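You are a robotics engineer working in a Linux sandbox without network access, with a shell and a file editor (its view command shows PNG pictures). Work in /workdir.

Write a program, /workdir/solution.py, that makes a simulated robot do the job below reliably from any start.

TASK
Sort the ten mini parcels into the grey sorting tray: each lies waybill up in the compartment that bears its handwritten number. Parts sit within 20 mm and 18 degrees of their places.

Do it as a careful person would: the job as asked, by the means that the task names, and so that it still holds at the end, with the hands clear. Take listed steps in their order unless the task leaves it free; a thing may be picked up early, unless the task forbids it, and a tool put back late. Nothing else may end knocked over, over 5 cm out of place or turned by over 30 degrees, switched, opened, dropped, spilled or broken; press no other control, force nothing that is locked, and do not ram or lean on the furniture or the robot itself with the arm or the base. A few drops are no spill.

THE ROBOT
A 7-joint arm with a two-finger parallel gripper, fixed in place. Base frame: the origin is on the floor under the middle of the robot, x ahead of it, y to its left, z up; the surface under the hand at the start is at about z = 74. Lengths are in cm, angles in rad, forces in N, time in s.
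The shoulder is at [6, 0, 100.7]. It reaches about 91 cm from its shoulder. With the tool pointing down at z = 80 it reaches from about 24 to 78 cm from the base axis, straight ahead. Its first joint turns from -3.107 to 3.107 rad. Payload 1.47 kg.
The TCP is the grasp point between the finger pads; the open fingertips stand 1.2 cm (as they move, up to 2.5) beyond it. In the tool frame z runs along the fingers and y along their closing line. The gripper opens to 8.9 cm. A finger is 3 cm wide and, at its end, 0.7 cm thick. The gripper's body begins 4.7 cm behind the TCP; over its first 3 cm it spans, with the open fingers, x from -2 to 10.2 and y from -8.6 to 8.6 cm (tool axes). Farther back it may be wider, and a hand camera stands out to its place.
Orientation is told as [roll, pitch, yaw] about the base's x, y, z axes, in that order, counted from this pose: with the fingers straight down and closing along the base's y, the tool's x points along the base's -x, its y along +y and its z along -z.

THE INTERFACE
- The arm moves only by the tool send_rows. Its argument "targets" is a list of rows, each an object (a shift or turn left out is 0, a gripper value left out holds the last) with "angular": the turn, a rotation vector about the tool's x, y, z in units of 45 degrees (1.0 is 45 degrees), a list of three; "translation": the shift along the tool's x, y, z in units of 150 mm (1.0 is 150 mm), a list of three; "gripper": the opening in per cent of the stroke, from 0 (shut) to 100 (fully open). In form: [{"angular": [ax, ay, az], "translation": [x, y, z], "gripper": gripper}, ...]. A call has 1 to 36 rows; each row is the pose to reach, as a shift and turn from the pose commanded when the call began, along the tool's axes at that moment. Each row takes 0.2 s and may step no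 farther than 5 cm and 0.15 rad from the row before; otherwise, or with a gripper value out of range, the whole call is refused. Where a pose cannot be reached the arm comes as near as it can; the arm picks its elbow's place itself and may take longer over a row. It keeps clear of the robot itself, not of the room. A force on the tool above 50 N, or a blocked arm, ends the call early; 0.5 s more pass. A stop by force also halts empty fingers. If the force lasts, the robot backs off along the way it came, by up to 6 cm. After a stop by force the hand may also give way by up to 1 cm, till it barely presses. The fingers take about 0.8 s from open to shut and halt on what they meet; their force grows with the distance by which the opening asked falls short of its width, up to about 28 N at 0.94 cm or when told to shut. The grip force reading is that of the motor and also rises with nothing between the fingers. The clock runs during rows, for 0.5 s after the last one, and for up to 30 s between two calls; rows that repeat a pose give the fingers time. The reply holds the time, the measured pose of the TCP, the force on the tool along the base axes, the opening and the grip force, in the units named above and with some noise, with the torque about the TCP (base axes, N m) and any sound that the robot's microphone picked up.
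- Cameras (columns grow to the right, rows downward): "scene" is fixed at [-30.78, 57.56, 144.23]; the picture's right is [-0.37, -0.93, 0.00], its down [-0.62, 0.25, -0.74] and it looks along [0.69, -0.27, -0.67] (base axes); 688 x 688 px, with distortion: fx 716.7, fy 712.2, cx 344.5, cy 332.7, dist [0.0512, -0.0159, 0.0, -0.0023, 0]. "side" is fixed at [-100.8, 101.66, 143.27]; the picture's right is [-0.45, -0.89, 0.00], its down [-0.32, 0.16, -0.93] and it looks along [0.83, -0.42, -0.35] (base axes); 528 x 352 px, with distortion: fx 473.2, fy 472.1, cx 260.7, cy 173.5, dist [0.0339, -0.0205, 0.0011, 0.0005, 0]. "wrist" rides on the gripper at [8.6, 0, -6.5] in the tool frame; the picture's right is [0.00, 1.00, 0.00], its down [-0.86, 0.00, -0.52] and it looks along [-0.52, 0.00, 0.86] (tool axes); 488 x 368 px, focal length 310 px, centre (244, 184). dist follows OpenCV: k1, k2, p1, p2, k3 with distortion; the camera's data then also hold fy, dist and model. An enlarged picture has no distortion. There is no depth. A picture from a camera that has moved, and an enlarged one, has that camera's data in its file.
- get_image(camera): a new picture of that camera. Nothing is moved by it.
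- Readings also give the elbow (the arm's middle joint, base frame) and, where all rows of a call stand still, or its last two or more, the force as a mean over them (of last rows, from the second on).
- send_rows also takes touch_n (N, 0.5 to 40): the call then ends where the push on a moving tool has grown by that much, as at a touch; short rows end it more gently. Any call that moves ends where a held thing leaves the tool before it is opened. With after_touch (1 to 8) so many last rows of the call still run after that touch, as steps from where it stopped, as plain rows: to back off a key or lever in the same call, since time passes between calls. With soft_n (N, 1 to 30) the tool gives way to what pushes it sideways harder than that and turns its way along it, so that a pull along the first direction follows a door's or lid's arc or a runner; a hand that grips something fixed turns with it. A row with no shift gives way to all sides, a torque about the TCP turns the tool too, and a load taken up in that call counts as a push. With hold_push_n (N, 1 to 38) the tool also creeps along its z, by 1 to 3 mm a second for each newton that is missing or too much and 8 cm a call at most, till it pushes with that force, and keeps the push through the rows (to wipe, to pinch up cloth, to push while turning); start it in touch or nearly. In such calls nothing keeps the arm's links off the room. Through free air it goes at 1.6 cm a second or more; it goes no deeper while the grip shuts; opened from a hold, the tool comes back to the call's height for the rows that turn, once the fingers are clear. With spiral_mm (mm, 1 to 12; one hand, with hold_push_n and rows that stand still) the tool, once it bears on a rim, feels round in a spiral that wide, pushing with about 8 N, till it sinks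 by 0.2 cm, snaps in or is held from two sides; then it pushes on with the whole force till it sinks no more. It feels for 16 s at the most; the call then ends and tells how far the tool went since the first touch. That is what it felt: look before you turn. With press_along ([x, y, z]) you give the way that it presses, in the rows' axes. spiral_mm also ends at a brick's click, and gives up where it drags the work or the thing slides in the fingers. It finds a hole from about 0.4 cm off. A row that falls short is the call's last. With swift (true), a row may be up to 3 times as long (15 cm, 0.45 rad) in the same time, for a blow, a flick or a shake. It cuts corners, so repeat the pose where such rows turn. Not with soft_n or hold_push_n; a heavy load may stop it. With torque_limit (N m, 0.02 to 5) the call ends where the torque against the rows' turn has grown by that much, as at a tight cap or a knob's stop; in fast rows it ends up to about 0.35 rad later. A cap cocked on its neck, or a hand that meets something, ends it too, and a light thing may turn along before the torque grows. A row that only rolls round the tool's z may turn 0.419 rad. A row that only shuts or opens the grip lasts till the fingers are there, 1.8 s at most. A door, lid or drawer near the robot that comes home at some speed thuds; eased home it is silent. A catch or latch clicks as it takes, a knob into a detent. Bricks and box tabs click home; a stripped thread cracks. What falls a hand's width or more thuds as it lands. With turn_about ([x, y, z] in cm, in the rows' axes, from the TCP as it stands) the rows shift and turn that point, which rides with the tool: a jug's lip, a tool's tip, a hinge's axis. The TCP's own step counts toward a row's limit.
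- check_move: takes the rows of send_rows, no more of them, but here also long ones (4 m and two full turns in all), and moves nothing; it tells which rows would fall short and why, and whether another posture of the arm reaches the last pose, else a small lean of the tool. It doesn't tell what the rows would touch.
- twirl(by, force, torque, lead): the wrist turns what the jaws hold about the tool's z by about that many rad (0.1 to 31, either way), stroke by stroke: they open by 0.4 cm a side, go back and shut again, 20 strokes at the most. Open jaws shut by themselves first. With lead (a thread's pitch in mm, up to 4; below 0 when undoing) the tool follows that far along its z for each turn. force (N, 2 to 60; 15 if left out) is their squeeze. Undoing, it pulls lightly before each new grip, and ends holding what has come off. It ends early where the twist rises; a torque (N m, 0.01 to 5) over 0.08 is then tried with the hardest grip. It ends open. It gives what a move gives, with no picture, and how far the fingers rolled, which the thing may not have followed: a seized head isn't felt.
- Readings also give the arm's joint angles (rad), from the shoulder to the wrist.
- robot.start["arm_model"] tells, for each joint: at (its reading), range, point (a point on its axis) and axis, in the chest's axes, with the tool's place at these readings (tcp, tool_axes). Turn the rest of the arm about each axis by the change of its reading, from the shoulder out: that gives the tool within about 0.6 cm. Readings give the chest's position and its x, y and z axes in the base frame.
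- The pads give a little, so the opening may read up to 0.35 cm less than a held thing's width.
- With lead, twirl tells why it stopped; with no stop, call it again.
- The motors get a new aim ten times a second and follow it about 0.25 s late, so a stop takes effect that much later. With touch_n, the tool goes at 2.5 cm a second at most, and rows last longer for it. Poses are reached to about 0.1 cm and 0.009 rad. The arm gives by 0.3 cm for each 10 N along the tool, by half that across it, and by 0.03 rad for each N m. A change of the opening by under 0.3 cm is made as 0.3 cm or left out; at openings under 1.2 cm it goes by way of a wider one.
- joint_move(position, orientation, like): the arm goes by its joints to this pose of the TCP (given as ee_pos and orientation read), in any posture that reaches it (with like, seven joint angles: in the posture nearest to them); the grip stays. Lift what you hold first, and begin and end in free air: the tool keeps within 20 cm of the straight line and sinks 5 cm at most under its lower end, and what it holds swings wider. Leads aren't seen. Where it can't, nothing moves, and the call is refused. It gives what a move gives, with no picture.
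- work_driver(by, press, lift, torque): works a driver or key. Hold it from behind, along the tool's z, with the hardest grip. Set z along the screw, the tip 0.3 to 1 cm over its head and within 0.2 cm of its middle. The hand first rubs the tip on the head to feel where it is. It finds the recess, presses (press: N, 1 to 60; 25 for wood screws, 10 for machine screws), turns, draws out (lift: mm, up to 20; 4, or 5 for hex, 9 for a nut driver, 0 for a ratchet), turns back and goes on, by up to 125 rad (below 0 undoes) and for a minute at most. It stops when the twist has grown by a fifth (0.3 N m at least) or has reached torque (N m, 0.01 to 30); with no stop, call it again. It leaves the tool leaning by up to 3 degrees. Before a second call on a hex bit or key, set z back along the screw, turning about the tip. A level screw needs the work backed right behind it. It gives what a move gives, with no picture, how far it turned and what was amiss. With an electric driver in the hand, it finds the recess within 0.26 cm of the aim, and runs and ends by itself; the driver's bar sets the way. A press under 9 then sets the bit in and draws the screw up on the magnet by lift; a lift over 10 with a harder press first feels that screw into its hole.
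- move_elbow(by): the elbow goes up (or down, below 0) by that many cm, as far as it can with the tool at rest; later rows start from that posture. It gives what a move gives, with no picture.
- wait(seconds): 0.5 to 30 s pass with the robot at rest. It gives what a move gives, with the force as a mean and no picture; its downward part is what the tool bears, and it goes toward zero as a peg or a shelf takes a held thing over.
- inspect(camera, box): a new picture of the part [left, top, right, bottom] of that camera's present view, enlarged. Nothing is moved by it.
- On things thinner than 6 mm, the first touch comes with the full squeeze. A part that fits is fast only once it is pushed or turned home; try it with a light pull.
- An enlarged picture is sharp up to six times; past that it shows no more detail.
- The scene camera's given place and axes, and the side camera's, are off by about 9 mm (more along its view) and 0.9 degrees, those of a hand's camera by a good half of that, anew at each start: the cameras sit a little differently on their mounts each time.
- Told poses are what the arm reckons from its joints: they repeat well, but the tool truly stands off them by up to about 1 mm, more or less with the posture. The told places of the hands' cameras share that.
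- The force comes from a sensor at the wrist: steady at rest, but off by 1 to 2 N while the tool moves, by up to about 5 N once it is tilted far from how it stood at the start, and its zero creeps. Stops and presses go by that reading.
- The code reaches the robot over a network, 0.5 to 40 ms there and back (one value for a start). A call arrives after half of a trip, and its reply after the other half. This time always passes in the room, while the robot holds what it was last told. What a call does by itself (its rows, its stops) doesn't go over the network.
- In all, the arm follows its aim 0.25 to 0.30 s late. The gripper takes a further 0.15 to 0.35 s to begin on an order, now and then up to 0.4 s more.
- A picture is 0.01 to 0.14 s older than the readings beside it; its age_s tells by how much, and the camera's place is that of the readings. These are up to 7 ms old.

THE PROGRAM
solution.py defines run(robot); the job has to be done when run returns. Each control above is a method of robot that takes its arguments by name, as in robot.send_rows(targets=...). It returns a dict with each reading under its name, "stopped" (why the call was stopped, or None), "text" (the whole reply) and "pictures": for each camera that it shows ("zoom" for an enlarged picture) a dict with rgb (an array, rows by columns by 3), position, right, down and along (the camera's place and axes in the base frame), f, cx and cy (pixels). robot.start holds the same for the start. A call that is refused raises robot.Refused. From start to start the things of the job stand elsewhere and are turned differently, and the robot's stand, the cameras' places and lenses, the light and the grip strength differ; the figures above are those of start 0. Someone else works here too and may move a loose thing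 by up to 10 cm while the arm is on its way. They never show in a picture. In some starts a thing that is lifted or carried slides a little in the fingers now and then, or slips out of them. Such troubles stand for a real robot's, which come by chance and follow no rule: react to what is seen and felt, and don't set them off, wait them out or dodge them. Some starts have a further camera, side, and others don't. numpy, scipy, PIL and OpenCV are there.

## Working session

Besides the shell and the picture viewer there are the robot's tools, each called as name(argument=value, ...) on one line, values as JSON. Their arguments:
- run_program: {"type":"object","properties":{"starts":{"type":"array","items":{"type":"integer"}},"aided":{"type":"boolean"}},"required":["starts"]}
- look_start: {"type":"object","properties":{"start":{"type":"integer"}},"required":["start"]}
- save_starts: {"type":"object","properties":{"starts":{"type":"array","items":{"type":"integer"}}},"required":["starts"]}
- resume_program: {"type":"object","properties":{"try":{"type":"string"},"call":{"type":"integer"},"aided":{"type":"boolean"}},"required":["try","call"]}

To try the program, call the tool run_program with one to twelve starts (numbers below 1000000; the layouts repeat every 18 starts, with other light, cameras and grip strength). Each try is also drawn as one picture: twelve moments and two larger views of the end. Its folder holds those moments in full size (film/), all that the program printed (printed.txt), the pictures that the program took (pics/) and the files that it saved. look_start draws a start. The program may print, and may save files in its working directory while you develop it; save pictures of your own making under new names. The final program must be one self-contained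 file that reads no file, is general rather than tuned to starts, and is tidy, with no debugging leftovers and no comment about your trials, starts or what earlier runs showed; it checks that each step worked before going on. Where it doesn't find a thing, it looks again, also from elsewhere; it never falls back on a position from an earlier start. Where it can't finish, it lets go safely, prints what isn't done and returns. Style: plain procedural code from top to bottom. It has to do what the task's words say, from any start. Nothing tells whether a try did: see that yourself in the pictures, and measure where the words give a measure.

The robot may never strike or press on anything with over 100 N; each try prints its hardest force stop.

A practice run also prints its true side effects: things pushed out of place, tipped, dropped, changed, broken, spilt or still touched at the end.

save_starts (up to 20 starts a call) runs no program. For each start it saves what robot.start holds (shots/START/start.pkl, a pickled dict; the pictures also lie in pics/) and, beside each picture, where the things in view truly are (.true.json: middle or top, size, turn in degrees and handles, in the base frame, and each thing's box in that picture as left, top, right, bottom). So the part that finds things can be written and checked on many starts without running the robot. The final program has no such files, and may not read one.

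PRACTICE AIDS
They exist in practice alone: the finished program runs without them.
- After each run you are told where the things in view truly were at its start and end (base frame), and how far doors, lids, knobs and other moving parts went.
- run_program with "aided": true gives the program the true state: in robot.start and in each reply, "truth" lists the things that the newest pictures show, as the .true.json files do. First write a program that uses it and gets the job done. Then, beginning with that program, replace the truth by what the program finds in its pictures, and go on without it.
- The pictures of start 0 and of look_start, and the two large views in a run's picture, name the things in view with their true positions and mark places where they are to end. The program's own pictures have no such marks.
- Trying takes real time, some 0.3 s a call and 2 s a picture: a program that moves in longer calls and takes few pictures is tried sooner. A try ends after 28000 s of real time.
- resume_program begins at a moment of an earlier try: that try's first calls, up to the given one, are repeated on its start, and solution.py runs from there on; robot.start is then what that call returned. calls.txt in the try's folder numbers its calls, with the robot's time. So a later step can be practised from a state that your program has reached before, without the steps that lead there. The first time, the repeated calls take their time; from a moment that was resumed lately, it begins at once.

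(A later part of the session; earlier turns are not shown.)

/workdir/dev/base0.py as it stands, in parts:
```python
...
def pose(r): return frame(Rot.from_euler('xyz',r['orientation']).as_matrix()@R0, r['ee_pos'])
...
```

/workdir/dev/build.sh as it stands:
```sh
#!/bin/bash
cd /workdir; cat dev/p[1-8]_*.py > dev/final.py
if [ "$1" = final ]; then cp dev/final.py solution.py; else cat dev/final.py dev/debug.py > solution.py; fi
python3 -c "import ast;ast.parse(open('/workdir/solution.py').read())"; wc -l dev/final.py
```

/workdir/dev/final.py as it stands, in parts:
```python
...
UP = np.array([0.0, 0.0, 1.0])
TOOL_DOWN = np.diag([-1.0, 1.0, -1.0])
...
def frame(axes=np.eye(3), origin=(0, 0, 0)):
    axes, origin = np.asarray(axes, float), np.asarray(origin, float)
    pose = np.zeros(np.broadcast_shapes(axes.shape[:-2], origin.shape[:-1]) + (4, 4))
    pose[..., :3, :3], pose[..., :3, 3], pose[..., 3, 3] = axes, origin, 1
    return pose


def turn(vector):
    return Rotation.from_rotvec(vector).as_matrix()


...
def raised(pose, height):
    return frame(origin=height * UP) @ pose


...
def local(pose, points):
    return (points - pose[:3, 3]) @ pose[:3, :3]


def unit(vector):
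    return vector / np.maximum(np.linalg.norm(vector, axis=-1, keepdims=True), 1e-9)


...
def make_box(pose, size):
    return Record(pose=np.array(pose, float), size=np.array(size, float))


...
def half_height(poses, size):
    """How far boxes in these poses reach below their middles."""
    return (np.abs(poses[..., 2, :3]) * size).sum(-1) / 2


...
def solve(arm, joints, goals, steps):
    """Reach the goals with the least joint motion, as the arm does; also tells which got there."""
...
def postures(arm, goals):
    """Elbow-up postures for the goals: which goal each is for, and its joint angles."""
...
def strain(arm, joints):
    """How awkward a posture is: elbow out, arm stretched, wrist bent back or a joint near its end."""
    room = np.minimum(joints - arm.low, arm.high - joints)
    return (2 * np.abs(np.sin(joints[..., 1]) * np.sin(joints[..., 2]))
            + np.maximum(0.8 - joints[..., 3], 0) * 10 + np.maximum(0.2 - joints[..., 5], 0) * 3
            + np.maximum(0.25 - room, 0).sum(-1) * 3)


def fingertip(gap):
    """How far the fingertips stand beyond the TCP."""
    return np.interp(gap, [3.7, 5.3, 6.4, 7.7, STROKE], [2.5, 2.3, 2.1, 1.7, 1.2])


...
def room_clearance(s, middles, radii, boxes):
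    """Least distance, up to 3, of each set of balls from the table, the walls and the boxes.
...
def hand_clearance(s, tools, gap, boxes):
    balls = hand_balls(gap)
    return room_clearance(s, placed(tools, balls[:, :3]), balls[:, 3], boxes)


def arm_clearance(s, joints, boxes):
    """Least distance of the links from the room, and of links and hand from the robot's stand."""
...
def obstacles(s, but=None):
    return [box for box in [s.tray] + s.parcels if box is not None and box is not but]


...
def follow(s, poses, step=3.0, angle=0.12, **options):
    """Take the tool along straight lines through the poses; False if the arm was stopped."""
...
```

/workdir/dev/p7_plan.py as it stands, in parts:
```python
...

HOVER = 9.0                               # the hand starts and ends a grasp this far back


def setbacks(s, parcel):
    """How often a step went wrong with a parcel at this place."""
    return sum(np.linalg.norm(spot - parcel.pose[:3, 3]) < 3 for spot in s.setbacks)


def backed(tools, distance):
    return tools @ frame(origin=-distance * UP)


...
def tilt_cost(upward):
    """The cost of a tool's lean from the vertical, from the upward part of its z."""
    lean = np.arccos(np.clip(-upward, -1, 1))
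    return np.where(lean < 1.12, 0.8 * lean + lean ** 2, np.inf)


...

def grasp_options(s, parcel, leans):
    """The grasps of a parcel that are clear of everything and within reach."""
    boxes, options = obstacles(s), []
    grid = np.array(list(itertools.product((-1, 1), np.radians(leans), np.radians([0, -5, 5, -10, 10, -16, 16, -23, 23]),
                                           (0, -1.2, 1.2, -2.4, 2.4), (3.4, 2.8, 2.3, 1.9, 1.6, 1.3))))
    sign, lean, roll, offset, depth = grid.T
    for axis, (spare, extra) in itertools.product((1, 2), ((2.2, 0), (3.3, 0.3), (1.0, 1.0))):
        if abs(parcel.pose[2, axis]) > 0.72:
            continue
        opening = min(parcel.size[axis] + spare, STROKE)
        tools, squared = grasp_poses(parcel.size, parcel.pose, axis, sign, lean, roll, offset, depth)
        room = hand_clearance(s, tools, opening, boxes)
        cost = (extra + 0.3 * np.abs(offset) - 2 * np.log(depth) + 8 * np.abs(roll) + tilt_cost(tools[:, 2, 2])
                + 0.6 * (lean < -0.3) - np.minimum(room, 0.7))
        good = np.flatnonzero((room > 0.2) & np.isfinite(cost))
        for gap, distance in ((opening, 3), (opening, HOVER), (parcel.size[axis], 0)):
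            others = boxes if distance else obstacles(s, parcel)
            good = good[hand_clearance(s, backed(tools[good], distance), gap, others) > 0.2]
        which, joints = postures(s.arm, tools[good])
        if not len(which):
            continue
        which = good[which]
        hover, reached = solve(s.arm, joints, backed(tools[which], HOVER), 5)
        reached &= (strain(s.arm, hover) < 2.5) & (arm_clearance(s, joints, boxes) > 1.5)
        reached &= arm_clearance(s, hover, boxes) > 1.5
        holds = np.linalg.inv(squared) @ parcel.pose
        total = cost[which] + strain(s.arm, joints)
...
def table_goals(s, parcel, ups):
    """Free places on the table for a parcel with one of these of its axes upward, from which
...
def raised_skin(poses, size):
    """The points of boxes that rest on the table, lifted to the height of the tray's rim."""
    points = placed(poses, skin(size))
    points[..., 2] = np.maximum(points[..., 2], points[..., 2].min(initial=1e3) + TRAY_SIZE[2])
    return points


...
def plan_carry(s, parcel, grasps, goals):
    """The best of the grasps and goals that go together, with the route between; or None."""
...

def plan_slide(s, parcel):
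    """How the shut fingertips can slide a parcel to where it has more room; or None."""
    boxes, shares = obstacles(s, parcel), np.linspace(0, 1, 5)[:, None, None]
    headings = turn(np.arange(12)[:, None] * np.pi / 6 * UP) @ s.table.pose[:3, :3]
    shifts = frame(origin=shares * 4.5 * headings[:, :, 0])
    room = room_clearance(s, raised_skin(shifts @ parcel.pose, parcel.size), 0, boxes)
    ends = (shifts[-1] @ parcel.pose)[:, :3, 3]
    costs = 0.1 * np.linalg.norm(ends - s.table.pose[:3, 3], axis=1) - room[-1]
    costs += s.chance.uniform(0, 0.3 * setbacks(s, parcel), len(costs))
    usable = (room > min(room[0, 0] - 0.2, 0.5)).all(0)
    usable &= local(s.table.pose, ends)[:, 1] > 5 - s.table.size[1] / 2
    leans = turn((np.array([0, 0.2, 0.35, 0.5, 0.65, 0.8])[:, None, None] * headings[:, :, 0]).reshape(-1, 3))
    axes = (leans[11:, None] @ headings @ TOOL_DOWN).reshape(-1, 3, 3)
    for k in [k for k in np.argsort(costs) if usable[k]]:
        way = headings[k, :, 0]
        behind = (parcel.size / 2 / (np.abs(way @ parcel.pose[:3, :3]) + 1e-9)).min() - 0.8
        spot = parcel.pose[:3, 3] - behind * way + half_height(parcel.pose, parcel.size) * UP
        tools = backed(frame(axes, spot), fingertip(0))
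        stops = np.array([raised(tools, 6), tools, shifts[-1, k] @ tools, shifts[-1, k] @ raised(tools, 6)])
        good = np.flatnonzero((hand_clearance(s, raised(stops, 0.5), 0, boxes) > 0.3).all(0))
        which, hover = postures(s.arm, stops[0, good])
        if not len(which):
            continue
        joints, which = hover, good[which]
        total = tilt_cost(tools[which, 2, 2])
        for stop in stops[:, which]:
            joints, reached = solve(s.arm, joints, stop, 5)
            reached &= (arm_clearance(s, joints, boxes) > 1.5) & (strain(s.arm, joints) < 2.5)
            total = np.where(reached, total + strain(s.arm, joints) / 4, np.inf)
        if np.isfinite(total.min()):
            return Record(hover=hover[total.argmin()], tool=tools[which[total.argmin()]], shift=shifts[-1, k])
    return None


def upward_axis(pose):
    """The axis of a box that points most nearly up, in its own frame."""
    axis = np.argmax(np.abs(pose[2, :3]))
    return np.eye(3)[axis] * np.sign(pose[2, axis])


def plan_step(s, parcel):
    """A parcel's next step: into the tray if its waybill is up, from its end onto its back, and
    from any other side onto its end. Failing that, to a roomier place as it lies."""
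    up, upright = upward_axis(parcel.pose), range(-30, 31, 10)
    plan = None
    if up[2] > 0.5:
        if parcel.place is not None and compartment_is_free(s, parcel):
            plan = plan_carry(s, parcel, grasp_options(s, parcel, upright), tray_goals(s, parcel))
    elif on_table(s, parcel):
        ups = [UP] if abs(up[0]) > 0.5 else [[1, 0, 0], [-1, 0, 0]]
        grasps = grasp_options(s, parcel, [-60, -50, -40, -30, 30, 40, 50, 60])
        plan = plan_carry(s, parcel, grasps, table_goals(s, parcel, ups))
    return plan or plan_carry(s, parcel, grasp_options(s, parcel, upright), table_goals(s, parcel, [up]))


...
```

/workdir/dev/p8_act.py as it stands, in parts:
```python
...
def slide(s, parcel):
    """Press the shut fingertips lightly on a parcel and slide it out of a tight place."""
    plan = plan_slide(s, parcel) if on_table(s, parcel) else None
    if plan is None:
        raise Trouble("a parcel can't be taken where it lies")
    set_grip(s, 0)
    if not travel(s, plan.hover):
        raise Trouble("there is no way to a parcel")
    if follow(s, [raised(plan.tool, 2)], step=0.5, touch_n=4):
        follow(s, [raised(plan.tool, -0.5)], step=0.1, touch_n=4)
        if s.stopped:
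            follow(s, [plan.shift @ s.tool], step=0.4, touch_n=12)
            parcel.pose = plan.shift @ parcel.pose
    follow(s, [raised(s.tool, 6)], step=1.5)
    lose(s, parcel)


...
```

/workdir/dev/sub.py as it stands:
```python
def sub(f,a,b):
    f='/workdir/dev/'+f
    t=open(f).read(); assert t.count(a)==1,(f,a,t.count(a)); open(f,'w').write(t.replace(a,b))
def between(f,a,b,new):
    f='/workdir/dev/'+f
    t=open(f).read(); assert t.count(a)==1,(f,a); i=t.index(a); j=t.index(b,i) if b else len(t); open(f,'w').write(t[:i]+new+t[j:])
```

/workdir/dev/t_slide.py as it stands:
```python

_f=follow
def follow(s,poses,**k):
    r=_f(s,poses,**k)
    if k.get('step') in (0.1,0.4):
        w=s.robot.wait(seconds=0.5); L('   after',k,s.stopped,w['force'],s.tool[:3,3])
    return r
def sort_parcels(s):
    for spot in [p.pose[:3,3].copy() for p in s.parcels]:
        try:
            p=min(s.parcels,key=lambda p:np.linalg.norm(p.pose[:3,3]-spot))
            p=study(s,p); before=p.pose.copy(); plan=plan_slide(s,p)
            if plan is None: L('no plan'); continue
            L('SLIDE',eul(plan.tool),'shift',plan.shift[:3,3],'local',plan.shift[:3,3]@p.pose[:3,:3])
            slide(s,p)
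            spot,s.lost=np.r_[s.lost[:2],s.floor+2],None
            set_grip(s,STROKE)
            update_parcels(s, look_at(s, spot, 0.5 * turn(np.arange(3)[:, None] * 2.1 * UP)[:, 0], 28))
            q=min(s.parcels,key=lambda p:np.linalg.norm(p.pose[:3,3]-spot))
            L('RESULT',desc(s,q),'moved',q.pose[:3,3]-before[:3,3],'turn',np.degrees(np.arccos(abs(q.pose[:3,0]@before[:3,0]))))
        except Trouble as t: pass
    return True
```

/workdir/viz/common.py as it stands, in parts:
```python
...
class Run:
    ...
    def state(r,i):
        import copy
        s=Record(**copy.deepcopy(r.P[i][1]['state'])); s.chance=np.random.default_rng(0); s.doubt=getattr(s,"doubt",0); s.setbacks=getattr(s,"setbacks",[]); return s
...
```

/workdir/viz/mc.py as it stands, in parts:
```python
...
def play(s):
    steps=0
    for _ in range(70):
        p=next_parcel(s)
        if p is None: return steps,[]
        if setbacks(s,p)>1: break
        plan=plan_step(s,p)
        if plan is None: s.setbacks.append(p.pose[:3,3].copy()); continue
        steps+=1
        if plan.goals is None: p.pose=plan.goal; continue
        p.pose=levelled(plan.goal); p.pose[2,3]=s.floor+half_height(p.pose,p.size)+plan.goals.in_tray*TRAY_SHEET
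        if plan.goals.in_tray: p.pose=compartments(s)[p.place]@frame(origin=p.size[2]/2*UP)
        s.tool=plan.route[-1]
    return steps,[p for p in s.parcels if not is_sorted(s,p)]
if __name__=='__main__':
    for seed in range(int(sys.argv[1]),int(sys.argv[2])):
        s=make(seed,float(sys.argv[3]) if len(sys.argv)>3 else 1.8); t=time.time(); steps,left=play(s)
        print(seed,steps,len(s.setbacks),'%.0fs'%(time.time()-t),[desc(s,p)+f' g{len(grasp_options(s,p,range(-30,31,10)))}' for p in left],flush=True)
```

```bash
cd /workdir && grep "after {" runs/013_start7/log.txt | sed 's/stopped in row.*tool got//' ; python3 - <<'E'
exec(open('/workdir/viz/common.py').read())
r=Run('013_start7'); s=r.state(len(r.P)-1); print(s.floor)
E
grep -n "send_rows" runs/013_start7/calls.txt | sed -n '1,14p' | cut -c1-300
```

```text
[   71 c55]    after {'step': 0.1, 'touch_n': 4}  [-0.3, -0.9, 1.6] [51.81 50.61 80.63]
[   74 c57]    after {'step': 0.4, 'touch_n': 12} None [-0.2, -0.7, 1.4] [54.44 46.93 80.66]
[  103 c78]    after {'step': 0.1, 'touch_n': 4}  [-0.2, -0.4, 0.3] [29.64 28.01 80.41]
[  109 c80]    after {'step': 0.4, 'touch_n': 12} None [-0.2, -0.3, -0.1] [34.14 28.4  80.43]
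[  140 c103]    after {'step': 0.1, 'touch_n': 4}  [0.1, -0.2, 0.8] [ 53.93 -21.99  81.21]
[  145 c105]    after {'step': 0.4, 'touch_n': 12} None [-0.2, -0.2, 0.1] [ 57.48 -19.25  81.24]
[  177 c126]    after {'step': 0.1, 'touch_n': 4}  [-0.4, -0.1, 2.1] [ 48.83 -21.5   80.22]
[  181 c128]    after {'step': 0.4, 'touch_n': 12} None [0.2, -0.1, 0.3] [ 44.66 -19.68  80.23]
[  219 c153]    after {'step': 0.1, 'touch_n': 4} None [-0.3, -1.5, 2.3] [41.08 51.93 78.69]
[  267 c184]    after {'step': 0.1, 'touch_n': 4}  [1.8, 0.9, -0.2] [ 53.92 -43.68  80.08]
[  272 c186]    after {'step': 0.4, 'touch_n': 12} None [1.7, 1.1, -0.8] [ 53.41 -39.18  80.11]
[  309 c214]    after {'step': 0.1, 'touch_n': 4}  [0.0, -0.5, 1.3] [51.81 37.81 81.  ]
[  314 c216]    after {'step': 0.4, 'touch_n': 12} None [0.1, -0.1, -0.1] [54.45 34.14 81.03]
[  341 c238]    after {'step': 0.1, 'touch_n': 4}  [0.3, -0.2, 0.2] [ 40.03 -34.37  80.81]
[  345 c240]    after {'step': 0.4, 'touch_n': 12} None [0.1, 0.1, 0.4] [ 41.81 -30.17  80.85]
[  376 c264]    after {'step': 0.1, 'touch_n': 4}  [0.1, 0.3, 1.0] [ 67.15 -28.61  81.63]
[  379 c266]    after {'step': 0.4, 'touch_n': 12} None [0.8, 0.2, 0.1] [ 62.68 -29.07  81.62]
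[  413 c288]    after {'step': 0.1, 'touch_n': 4}  [0.0, 0.2, 0.7] [29.98 36.56 81.35]
[  418 c290]    after {'step': 0.4, 'touch_n': 12} None [0.2, 0.1, 0.3] [33.62 39.16 81.4 ]
73.94665239789458
1:1 1.8 s send_rows
41:41 50.1 s send_rows
49:49 61.0 s send_rows
53:53 67.5 s send_rows
54:54 72.6 s send_rows
56:56 76.8 s send_rows
58:58 79.4 s send_rows
59:59 81.2 s send_rows
66:66 89.2 s send_rows
74:74 99.1 s send_rows
76:76 103.5 s send_rows
77:77 108.3 s send_rows
79:79 112.3 s send_rows
81:81 115.0 s send_rows
```

```bash
cd /workdir && python3 - <<'E'
exec(open('/workdir/dev/sub.py').read())
sub('p8_act.py',"""            follow(s, [plan.shift @ s.tool], step=0.4, touch_n=12)
""","""            pressed = raised(s.tool, -0.2)
            follow(s, [pressed, plan.shift @ pressed], step=0.3, touch_n=16)
""")
sub('t_slide.py',"(0.1,0.4)","(0.3,)")
E
dev/build.sh; cat dev/final.py dev/debug.py dev/t_slide.py > solution.py
```

```text
1766 dev/final.py
```

run_program(starts=[7])

```text
start 7: the program ran to its end; ended at 449 s after 286 calls; force stops 0; side effects: none; picture: runs/014_start7/film.png
truly, at the start (base frame, cm): 
truly, at the end (base frame, cm): sorting tray middle [45.9, 5.4, 74.9], turned -86.0 degrees; mini parcel middle [42.7, 31.9, 76.0], turned -76.0 degrees; mini parcel middle [31.9, 33.2, 76.5], turned 172.0 degrees; mini parcel middle [57.1, 30.6, 76.3], turned -117.0 degrees; mini parcel middle [57.0, 44.5, 76.1], turned -146.0 degrees; mini parcel middle [42.1, 44.0, 75.7], turned -17.0 degrees; mini parcel middle [40.5, -17.8, 75.9], turned -86.0 degrees; mini parcel middle [42.7, -28.3, 76.2], turned 100.0 degrees; mini parcel middle [60.2, -17.4, 76.4], turned 135.0 degrees; mini parcel middle [59.2, -27.5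, 76.5], turned -57.0 degrees; mini parcel middle [53.1, -36.6, 75.7], turned 168.0 degrees
All ten parcels lie waybill up in their compartments.
```

```bash
cd /workdir && grep "SLIDE\|after {\|RESULT\|study ->" runs/014_start7/log.txt | sed 's/stopped in row.*tool got//' | grep -v "follow stopped" | cut -c1-200
```

```text
[   56 c52] study -> #70 tb(-42.8,10.9) z2.07 up[0. 0. 1.] size[8.72 5.27 4.14] misfit [0.07 0.15]
[   56 c52] SLIDE [126. -11.  -0.] shift [ 2.66 -3.63  0.  ] local [-4.5  -0.13  0.  ]
[   75 c60]    after {'step': 0.3, 'touch_n': 16} None [0.5, 0.2, 2.8] [54.47 47.   80.63]
[   83 c68] RESULT #? tb(-39.0,13.3) z2.05 up[0. 0. 1.] size[8.78 5.28 4.09] moved [ 2.72 -3.5  -0.03] turn 0.5640681497133804
[   92 c76] study -> #58 tb(-25.6,-11.4) z1.89 up[ 0. -0.  1.] size[10.24  5.57  3.78] misfit [0.12 0.25]
[   92 c76] SLIDE [156.   0.  -0.] shift [4.47 0.49 0.  ] local [ 4.46 -0.61  0.  ]
[  112 c88] RESULT #? tb(-28.1,-2.4) z1.97 up[-0. -0.  1.] size[10.12  5.4   3.95] moved [8.72 3.45 0.09] turn 0.3831943453457795
[  121 c96] study -> #63 tb(24.8,6.0) z2.35 up[ 0. -0.  1.] size[9.01 5.54 4.7 ] misfit [0.1  0.27]
[  121 c96] SLIDE [126.   0.  -0.] shift [3.63 2.66 0.  ] local [ 4.47 -0.51  0.  ]
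[  134 c102]    after {'step': 0.3, 'touch_n': 16} None [-1.8, -1.5, 4.3] [ 57.36 -19.45  81.2 ]
[  142 c110] RESULT #? tb(22.7,9.7) z2.30 up[ 0. -0.  1.] size[9.01 5.66 4.61] moved [ 3.46  2.48 -0.05] turn 1.2053093671237334
[  146 c118] study -> #16 tb(23.2,-6.3) z1.89 up[-0.  0.  1.] size[9.82 5.38 3.78] misfit [0.09 0.31]
[  146 c118] SLIDE [-174.    0.   -0.] shift [-4.12  1.81  0.  ] local [-3.95  2.16  0.  ]
[  156 c124]    after {'step': 0.3, 'touch_n': 16} None [2.0, -0.5, 3.3] [ 44.9  -19.74  80.21]
[  164 c132] RESULT #? tb(21.1,-10.0) z1.90 up[-0.  0.  1.] size[9.82 5.41 3.8 ] moved [-3.94  1.73  0.01] turn 0.2742832522056512
[  177 c144] study -> #52 tb(-44.6,-1.7) z1.60 up[ 0. -0.  1.] size[10.79  5.7   3.2 ] misfit [0.12 0.22]
[  177 c144] SLIDE [ 42.  32. -21.] shift [ 0.49 -4.47  0.  ] local [-4.15 -1.73  0.  ]
[  191 c150]    after {'step': 0.3, 'touch_n': 16} None [-0.3, 0.1, 5.1] [41.63 47.53 80.  ]
[  201 c160] RESULT #? tb(-40.3,-1.6) z1.59 up[0. 0. 1.] size[10.79  5.76  3.19] moved [ 0.55 -4.32 -0.01] turn 0.23914670507877747
[  210 c170] study -> #76 tb(45.6,0.6) z1.78 up[0. 0. 1.] size[9.23 5.4  3.57] misfit [0.07 0.18]
[  210 c170] SLIDE [-24. -37.  -0.] shift [-0.49  4.47  0.  ] local [4.25 1.49 0.  ]
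[  227 c176]    after {'step': 0.3, 'touch_n': 16} None [2.4, 0.0, 3.0] [ 54.35 -39.29  79.68]
[  239 c186] RESULT #? tb(41.1,0.5) z1.73 up[-0.  0.  1.] size[9.26 5.36 3.47] moved [-0.55  4.41 -0.05] turn 0.7416460993229519
[  250 c199] study -> #? tb(-29.0,9.7) z2.24 up[ 0. -0. -1.] size[9.67 5.37 4.47] misfit None
[  250 c199] SLIDE [-114.    0.   -0.] shift [ 2.66 -3.63  0.  ] local [-4.01 -2.04 -0.  ]
[  267 c205]    after {'step': 0.3, 'touch_n': 16} None [-1.9, -0.1, 4.1] [54.48 34.33 81.02]
[  279 c215] RESULT #? tb(-25.2,11.8) z2.31 up[ 0.  0. -1.] size[9.64 5.29 4.62] moved [ 2.48 -3.47  0.07] turn 0.8454855794108956
[  290 c224] study -> #? tb(35.4,-11.1) z2.19 up[ 0.  0. -1.] size[10.51  5.23  4.37] misfit None
[  290 c224] SLIDE [-114.    0.   -0.] shift [1.81 4.12 0.  ] local [-2.26  3.89 -0.  ]
[  307 c230]    after {'step': 0.3, 'touch_n': 16} None [0.4, -0.7, 4.1] [ 41.95 -30.16  80.81]
[  316 c238] RESULT #? tb(31.8,-9.0) z2.23 up[-0.  0.  1.] size[10.49  5.19  4.47] moved [1.77 3.91 0.05] turn 2.810483848694372
[  326 c247] study -> #? tb(35.0,11.4) z2.52 up[ 0.  1. -0.] size[9.93 5.05 3.9 ] misfit None
[  326 c247] SLIDE [-53.   6. -10.] shift [-4.12  1.81  0.  ] local [4.32 0.   1.27]
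[  348 c255]    after {'step': 0.3, 'touch_n': 16} None [2.1, -0.3, 3.0] [ 62.78 -29.09  81.68]
[  360 c265] RESULT #? tb(32.7,7.5) z2.55 up[0. 1. 0.] size[9.94 5.1  3.97] moved [-4.11  1.85  0.02] turn 0.4772202555143576
[  370 c272] study -> #? tb(-35.0,-13.0) z2.51 up[ 0. -1. -0.] size[8.95 5.02 3.54] misfit None
[  370 c272] SLIDE [-174.    0.   -0.] shift [ 0.49 -4.47  0.  ] local [-1.1  -0.    4.36]
[  391 c278]    after {'step': 0.3, 'touch_n': 16} None [-0.5, 1.7, 4.0] [31.75 34.19 81.32]
[  400 c286] RESULT #? tb(-30.6,-13.0) z2.50 up[-0.  1.  0.] size[8.93 5.   3.58] moved [ 0.49 -4.32 -0.01] turn 0.48548407846039526
```

```bash
cd /workdir && python3 - <<'E'
exec(open('/workdir/dev/sub.py').read())
sub('../viz/mc.py',"""        if plan is None: s.setbacks.append(p.pose[:3,3].copy()); continue
""","""        if plan is None:
            sl=plan_slide(s,p) if setbacks(s,p) else None
            s.setbacks.append(p.pose[:3,3].copy())
            if sl is not None: p.pose=sl.shift@p.pose; steps+=100
            continue
""")
sub('../viz/mc.py',"setbacks(s,p)>1","setbacks(s,p)>3")
sub('../viz/mc.py',"    for seed in range(int(sys.argv[1]),int(sys.argv[2])):\n","    for seed in eval(sys.argv[1]):\n")
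sub('../viz/mc.py',"float(sys.argv[3]) if len(sys.argv)>3 else 1.8","float(sys.argv[2])")
E
export OMP_NUM_THREADS=1 OPENBLAS_NUM_THREADS=1; (timeout 570 python3 viz/mc.py "[4,62,65,71]+list(range(200,260))" 1.8 > viz/m1.txt &  timeout 570 python3 viz/mc.py "range(100,160)" 0.1 > viz/m2.txt; wait); cat viz/m1.txt viz/m2.txt
```

```text
4 118 2 26s []
62 817 12 29s ['#63 (-3.2,15.7) yaw 0 up [0. 0. 1.] wall x 43.4 y 1.6 reach 55.3 g0']
65 717 10 46s ['#70 (-5.2,16.3) yaw -0 up [0. 0. 1.] wall x 41.3 y 1.1 reach 67.3 g0']
71 118 2 34s []
200 18 0 37s []
201 18 0 34s []
202 18 0 25s []
203 118 2 32s []
204 118 2 27s []
205 18 0 32s []
206 18 0 25s []
207 18 0 34s []
208 18 0 33s []
209 218 4 38s []
210 118 2 41s []
211 18 0 25s []
212 19 0 39s []
100 18 0 33s []
101 18 0 33s []
102 18 0 34s []
103 18 0 25s []
104 118 2 33s []
105 18 0 33s []
106 18 0 34s []
107 18 0 32s []
108 18 0 27s []
109 18 0 33s []
110 18 0 40s []
111 18 0 33s []
112 18 0 26s []
113 18 0 36s []
114 18 0 27s []
115 18 0 31s []
116 18 0 24s []
117 118 2 33s []
```

```bash
cd /workdir && python3 - <<'E'
exec(open('/workdir/dev/sub.py').read())
src=open('/workdir/dev/p7_plan.py').read()
a=src.index('def plan_slide'); b=src.index('def upward_axis')
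new='''def plan_slide(s, parcel):
    """How the shut fingertips can slide a parcel to where it can be taken; or None."""
    boxes = obstacles(s, parcel)
    headings = turn(np.arange(12)[:, None] * np.pi / 6 * UP) @ s.table.pose[:3, :3]
    moves = np.concatenate([length * headings[:, :, 0] for length in (1.5, 3, 5, 9, 15, 24)])
    shifts = frame(origin=np.linspace(0, 1, 9)[:, None, None] * moves)
    slid = shifts @ parcel.pose
    room = room_clearance(s, raised_skin(slid, parcel.size), 0, boxes)
    usable = (room > min(room[0, 0] - 0.2, 0.3)).all(0)
    usable &= local(s.table.pose, slid[-1, :, :3, 3])[:, 1] > 5 - s.table.size[1] / 2
    costs = 0.2 * np.linalg.norm(moves, axis=1) - room[-1]
    costs += s.chance.uniform(0, 0.3 * setbacks(s, parcel), len(costs))
    leans = turn(np.concatenate([lean * headings[:, :, 0] for lean in (0.1, 0.35, 0.5, 0.65, 0.8)]))
    axes = (leans[:, None] @ headings @ TOOL_DOWN).reshape(-1, 3, 3)
    for k in [k for k in np.argsort(costs) if usable[k]]:
        moved = make_box(slid[-1, k], parcel.size)
        if len(grasp_options(s, moved, [-0.2, 0, 0.2], boxes + [moved])) < 4:
            continue
        way = unit(moves[k])
        behind = (parcel.size / 2 / (np.abs(way @ parcel.pose[:3, :3]) + 1e-9)).min() - 0.8
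        spot = parcel.pose[:3, 3] - behind * way + half_height(parcel.pose, parcel.size) * UP
        tools = backed(frame(axes, spot), fingertip(0))
        stops = np.array([raised(tools, 6), *shifts[:, k, None] @ tools, shifts[-1, k] @ raised(tools, 6)])
        good = np.flatnonzero((hand_clearance(s, raised(stops, 0.5), 0, boxes) > 0.3).all(0))
        which, hover = postures(s.arm, stops[0, good])
        if not len(which):
            continue
        joints, which = hover, good[which]
        total = tilt_cost(tools[which, 2, 2]) + strain(s.arm, hover)
        for stop in stops[:, which]:
            joints, reached = solve(s.arm, joints, stop, 5)
            total[~reached | (arm_clearance(s, joints, boxes) < 1.5) | (strain(s.arm, joints) > 2.5)] = np.inf
        if np.isfinite(total.min()):
            return Record(hover=hover[total.argmin()], tool=tools[which[total.argmin()]], shift=shifts[-1, k])
    return None


'''
src=src[:a]+new+src[b:]
open('/workdir/dev/p7_plan.py','w').write(src)
sub('p7_plan.py','''def grasp_options(s, parcel, leans):
    """The grasps of a parcel that are clear of everything and within reach."""
    boxes, options = obstacles(s), []
    grid = np.array(list(itertools.product((-1, 1), np.radians(leans), np.radians([0, -5, 5, -10, 10, -16, 16, -23, 23]),
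                                           (0, -1.2, 1.2, -2.4, 2.4), (3.4, 2.8, 2.3, 1.9, 1.6, 1.3))))
    sign, lean, roll, offset, depth = grid.T
''','''def grasp_options(s, parcel, leans, others):
    """The grasps of a parcel, with these leans, that are within reach and clear of other things."""
    boxes, options = others + [parcel], []
    rolls = np.radians([0, -5, 5, -10, 10, -16, 16, -23, 23])
    grid = itertools.product((-1, 1), leans, rolls, (0, -1.2, 1.2, -2.4, 2.4), (3.4, 2.8, 2.3, 1.9, 1.6, 1.3))
    sign, lean, roll, offset, depth = np.transpose(list(grid))
''')
sub('p7_plan.py','''        for gap, distance in ((opening, 3), (opening, HOVER), (parcel.size[axis], 0)):
            others = boxes if distance else obstacles(s, parcel)
            good = good[hand_clearance(s, backed(tools[good], distance), gap, others) > 0.2]
''','''        for gap, distance, near in ((opening, 3, boxes), (opening, HOVER, boxes), (parcel.size[axis], 0, others)):
            good = good[hand_clearance(s, backed(tools[good], distance), gap, near) > 0.2]
''')
sub('p7_plan.py',"[-0.2, 0, 0.2], boxes + [moved]))","UPRIGHT[2:5], boxes))")
sub('p7_plan.py',"""HOVER = 9.0                               # the hand starts and ends a grasp this far back
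""","""HOVER = 9.0                               # the hand starts and ends a grasp this far back
UPRIGHT = np.radians([-30, -20, -10, 0, 10, 20, 30])        # leans of the hand to carry a parcel
SLANTED = np.radians([-60, -50, -40, -30, 30, 40, 50, 60])  # and to give it a quarter turn
""")
sub('p7_plan.py',"""    up, upright = upward_axis(parcel.pose), range(-30, 31, 10)
    plan = None
""","""    up, others, plan = upward_axis(parcel.pose), obstacles(s, parcel), None
""")
sub('p7_plan.py',"grasp_options(s, parcel, upright), tray_goals","grasp_options(s, parcel, UPRIGHT, others), tray_goals")
sub('p7_plan.py',"""        grasps = grasp_options(s, parcel, [-60, -50, -40, -30, 30, 40, 50, 60])
        plan = plan_carry(s, parcel, grasps, table_goals(s, parcel, ups))
    return plan or plan_carry(s, parcel, grasp_options(s, parcel, upright), table_goals(s, parcel, [up]))
""","""        plan = plan_carry(s, parcel, grasp_options(s, parcel, SLANTED, others), table_goals(s, parcel, ups))
    return plan or plan_carry(s, parcel, grasp_options(s, parcel, UPRIGHT, others), table_goals(s, parcel, [up]))
""")
sub('../viz/mc.py',"grasp_options(s,p,range(-30,31,10))","grasp_options(s,p,UPRIGHT,obstacles(s,p))")
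E
dev/build.sh
export OMP_NUM_THREADS=1 OPENBLAS_NUM_THREADS=1; (timeout 550 python3 viz/mc.py "[62,65,4,71,203,204,209,210]+list(range(300,360))" 1.8 > viz/m1.txt 2>&1 &  timeout 550 python3 viz/mc.py "[104,117]+list(range(120,160))" 0.1 > viz/m2.txt 2>&1; wait); cat viz/m1.txt viz/m2.txt
```

```text
1768 dev/final.py
62 17 4 30s ['#63 (-3.2,15.7) yaw 0 up [0. 0. 1.] wall x 43.4 y 1.6 reach 55.3 g0']
65 118 6 50s ['#70 (-5.2,16.3) yaw -0 up [0. 0. 1.] wall x 41.3 y 1.1 reach 67.3 g0']
4 118 2 25s []
71 118 2 36s []
203 118 2 33s []
204 118 2 27s []
209 218 4 38s []
210 118 2 39s []
300 18 0 33s []
301 18 0 24s []
302 18 0 33s []
303 18 0 32s []
304 18 0 38s []
305 18 0 36s []
306 18 0 25s []
307 19 0 34s []
104 118 2 34s []
117 118 2 33s []
120 18 0 32s []
121 118 2 26s []
122 118 2 34s []
123 18 0 35s []
124 18 0 35s []
125 18 0 31s []
126 18 1 29s []
127 118 3 32s []
128 18 0 39s []
129 18 0 28s []
130 18 0 23s []
131 18 0 33s []
132 18 0 25s []
133 18 0 33s []
134 18 0 26s []
```

```bash
cd /workdir && python3 - <<'E'
exec(open('/workdir/dev/sub.py').read())
sub('p7_plan.py','''    for k in [k for k in np.argsort(costs) if usable[k]]:
        moved = make_box(slid[-1, k], parcel.size)
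        if len(grasp_options(s, moved, UPRIGHT[2:5], boxes)) < 4:
            continue
        way''','''    order = [k for k in np.argsort(costs) if usable[k]]
    freeing = (k for k in order if len(grasp_options(s, make_box(slid[-1, k], parcel.size), UPRIGHT, boxes)) > 5)
    for k in itertools.chain(freeing, order[::-1]):
        way''')
sub('p7_plan.py','"""How the shut fingertips can slide a parcel to where it can be taken; or None."""','"""How the shut fingertips can slide a parcel to where it can be taken or, failing that, far\n    from where it is; None if they can\'t."""')
E
dev/build.sh; export OMP_NUM_THREADS=1; timeout 300 python3 viz/mc.py "[62,65]" 1.8; cat dev/p5_read.py; grep -h "misfit \[" runs/012*/log.txt | sed 's/.*study -> \(#[0-9?]*\).*misfit/\1/' | sort | uniq -c | awk '{print $2,$3,$4}' | tr -d '[]' | awk '{if(!($1 in m)||$3-$2<m[$1]){m[$1]=$3-$2;a[$1]=$0}} END{for(k in m)print a[k]}'
```

```text
1768 dev/final.py
62 218 4 27s []
65 319 6 51s []
# ---------------------------------------------------------------- reading numbers

# Ways to write each digit: strokes parted by "/", through points xy on a 10 x 10 grid, y down.
DIGIT_STROKES = {
    0: ["40 12 05 17 49 87 94 82 50 40"],
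    1: ["50 59", "22 50/50 59", "12 50/50 59/09 99"],
    2: ["02 20 60 82 65 09/09 99", "12 40 82 56 09/09 99"],
    3: ["11 40 71 73 44/44 85 87 59 08", "01 40 82 44/44 96 79 39 07", "10 80/80 44/44 85 87 59 08"],
    4: ["70 06/06 96/70 79", "30 06/06 96/72 79"],
    5: ["90 20/20 14/14 53 85 87 59 08", "80 10/10 04/04 43 86 69 39 07"],
    6: ["70 32 06 18 49 87 75 44 06", "81 50 12 05 18 49 88 85 53 05"],
    7: ["00 90/90 39", "00 90/90 54 39", "00 90/90 39/35 85"],
    8: ["44 12 20 70 82 54 06 29 79 96 44", "81 50 11 23 75 87 49 17 35 73 81"],
    9: ["29 67 93 81 50 12 24 55 93", "18 49 87 94 81 50 11 14 46 94", "81 40 02 34 82/80 69"],
}


def describe(ink):
    """The directions of a digit's borders, zone by zone, freed of its slant and size."""
    y, x = np.nonzero(ink)
    slant = np.clip(np.mean((x - x.mean()) * (y - y.mean())) / (y.var() + 1e-6), -0.6, 0.6)
    upright = x - slant * y
    high = np.ptp(y) + 1
    wide = max(np.ptp(upright) + 1, 0.5 * high)
    left = (upright.min() + upright.max() - wide) / 2
    rows, columns = np.mgrid[-6:46, -6:46] / 39
    down = y.min() + rows * high
    image = sample(ink, np.dstack([left + columns * wide + slant * down, down]))
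    dy, dx = np.gradient(ndimage.gaussian_filter(image, 1.3))
    angle, strength = np.arctan2(dy, dx), np.hypot(dx, dy)
    layers = [strength * np.maximum(1 - np.abs(wrapped(angle - k * np.pi / 4)) / (np.pi / 4), 0)
              for k in range(8)]
    return unit(np.sqrt(ndimage.gaussian_filter(layers, (0, 3.5, 3.5))[:, 6::8, 6::8]).ravel())


def digit_samples():
    """For each digit, descriptions of it written in many slightly different hands."""
    rng, samples = np.random.default_rng(0), [[] for _ in range(10)]
    for digit, forms in DIGIT_STROKES.items():
        for form, _ in itertools.product(forms, range(30)):
            ink, pen = np.zeros((110, 110), np.uint8), int(rng.integers(6, 12))
            shaken = np.stack(np.mgrid[:10, :10], -1) + ndimage.gaussian_filter(
                rng.normal(0, 2.0, (10, 10, 2)), (1.5, 1.5, 0))
            for stroke in form.split("/"):
                knots = np.array([shaken[int(x), int(y)] for x, y in stroke.split()])
                run = np.r_[0, np.cumsum(np.linalg.norm(np.diff(knots, axis=0), axis=1) ** 0.5)]
                line = interpolate.CubicSpline(run, knots)(np.linspace(0, run[-1], 50))
                cv2.polylines(ink, [(line * [4.4, 7.2] + [34, 22]).astype(np.int32)], False, 1, pen)
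            samples[digit].append(describe(ink))
    return [np.array(rows) for rows in samples]


def read_digits(s, ink):
    """How badly an upright two-digit number fits each of the numbers from 0 to 99."""
    y, x = np.nonzero(ink)
    blots, count = ndimage.label(ink)
    cuts = []
    for slant in np.linspace(-0.5, 0.3, 9):
        across = x - slant * y
        for share in np.linspace(0.22, 0.7, 25):
            offset = across - across.min() - share * np.ptp(across)
            cuts.append(((np.abs(offset) < 1).sum() + 3 * abs(share - 0.48), offset > 0))
    misfit, tried = np.full(100, 2.0), []
    for _, right in sorted(cuts, key=lambda cut: cut[0])[:40]:
        sides = ndimage.mean(right, blots[y, x], np.arange(1, count + 1))[blots[y, x] - 1]
        right = np.where(np.abs(sides - 0.5) > 0.38, sides > 0.5, right)
        if 0.15 < right.mean() < 0.85 and len(tried) < 4 and all((right != r).mean() > 0.04 for r in tried):
            tried.append(right)
            costs = []
            for side in (~right, right):
                digit = np.zeros(ink.shape, bool)
                digit[y[side], x[side]] = True
                description = describe(digit)
                costs.append([1 - (rows @ description).max() for rows in s.digits])
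            misfit = np.minimum(misfit, np.add.outer(*costs).ravel())
    return misfit


def face_sheet(pose, length, width, pitch):
    """Points of a face as seen from its z, with its x upward; the pose is that of its middle."""
    down, right = np.meshgrid(np.arange(-length / 2, length / 2, pitch),
                              np.arange(-width / 2, width / 2, pitch), indexing="ij")
    return placed(pose, np.dstack([-down, -right, 0 * down]))


def paper_and_ink(colour, grey):
    """The sheet of paper in an upright picture, from its colour, and the dark ink on it."""
    patches, count = ndimage.label(grown(colour, -2))
    if count == 0:
        return None, None
    largest = grown(patches == np.argmax(np.bincount(patches[patches > 0])), 2)
    paper = np.zeros(grey.shape, np.uint8)
    cv2.fillConvexPoly(paper, cv2.convexHull(cv2.findNonZero(largest.astype(np.uint8))), 1)
    bright = ndimage.gaussian_filter(ndimage.grey_closing(grey * paper, 25), 3)
    return paper > 0, grown(paper, -2) & (grey < 0.58 * bright)


def tall_writing(ink, least):
    """The ink in the band of rows that its blots taller than least take up, or None."""
    blots, _ = ndimage.label(ink)
    spans = [rows for rows, _ in ndimage.find_objects(blots)]
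    tall = [rows for rows in spans if rows.stop - rows.start > least]
    if not tall:
        return None
    top, bottom = min(rows.start for rows in tall), max(rows.stop for rows in tall)
    areas = np.bincount(blots.ravel())[1:]
    within = [top - 3 < (rows.start + rows.stop) / 2 < bottom + 3 and area > least ** 2 / 25
              for rows, area in zip(spans, areas)]
    return np.r_[False, within][blots]


def compartments(s):
    """The poses of the middles of the compartments' floors, with x along their length."""
    pitch = (TRAY_SIZE[:2] - TRAY_SHEET) / [COLUMNS, ROWS]
    places = [[(column - (COLUMNS - 1) / 2) * pitch[0], ((ROWS - 1) / 2 - row) * pitch[1],
               TRAY_SHEET - TRAY_SIZE[2] / 2] for row in range(ROWS) for column in range(COLUMNS)]
    return s.tray.pose @ frame(turn(np.pi / 2 * UP), places)


def read_labels(s, views):
    """The number in each compartment, or None if one can't be read."""
    misfits = []
    for floor in compartments(s):
        readings = []
        for view in sorted(views, key=lambda view: abs(unit(local(floor, view.pose[:3, 3]))[1])):
            pixels = project(view, face_sheet(floor, 8, 6.6, 0.05))
            if len(readings) < 3 and sample(view.hidden, pixels, 1).max() == 0:
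                yellow = grown(grown(sample(view.yellow, pixels) > 0.5, 6), -6)
                paper, ink = paper_and_ink(yellow, sample(view.rgb[..., 1], pixels))
                ink = None if paper is None else tall_writing(ink, 35)
                if ink is not None:
                    readings.append([read_digits(s, ink), read_digits(s, ink[::-1, ::-1])])
        if not readings:
            return None
        misfits.append(np.median(readings, 0))
    misfits = np.array(misfits)
    upright = misfits[:, np.argmin(misfits.min(2).sum(0))]
    numbers = optimize.linear_sum_assignment(upright)[1]
    return numbers.tolist() if upright[np.arange(len(numbers)), numbers].max() < 0.3 else None


def read_waybill(s, parcel, view):
    """Note where the waybill sits on the parcel's top and how well it fits each compartment."""
    pitch, top = 0.025, parcel.pose @ frame(origin=parcel.size[2] / 2 * UP)
    sheet = face_sheet(top, parcel.size[0], parcel.size[1] + 0.2, pitch)
    pixels = project(view, sheet)
    grey = sample(view.rgb[..., 1], pixels)
    colour = (sample(paper_marks(view), pixels) > 0) & (grey > 0.6 * np.percentile(grey, 85))
    paper, ink = paper_and_ink(grown(grown(colour, 2), -2), grey)
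    if paper is None or paper.mean() < 0.45:
        return False
    ink, half = grown(grown(ink, -2), 2), len(ink) // 2
    halves = [tall_writing(way[half:], 1.35 / pitch) for way in (ink, ink[::-1, ::-1])]
    misfits = [read_digits(s, way)[s.numbers] for way in halves if way is not None]
    if not misfits or np.min(misfits) > 0.35:
        return False
    parcel.misfit = min(misfits, key=np.min)
    middle, sides, angle = cv2.minAreaRect(local(top, sheet[paper])[:, :2].astype(np.float32))
    parcel.paper = make_box(frame(turn(np.radians(angle) * UP), [*middle, parcel.size[2] / 2]),
                            [*sides, 0.01])
    return True


def assign_numbers(s):
    """Give each parcel that has been read its compartment, no two the same."""
    read = [parcel for parcel in s.parcels if parcel.misfit is not None]
    if read:
        for k, place in zip(*optimize.linear_sum_assignment([parcel.misfit for parcel in read])):
            read[k].place = place


#21 0.1 0.32
#70 0.07 0.15
#52 0.12 0.22
#16 0.09 0.31
#35 0.15 0.21
#63 0.1 0.27
#27 0.07 0.16
#85 0.12 0.19
#76 0.07 0.18
#58 0.12 0.24
```

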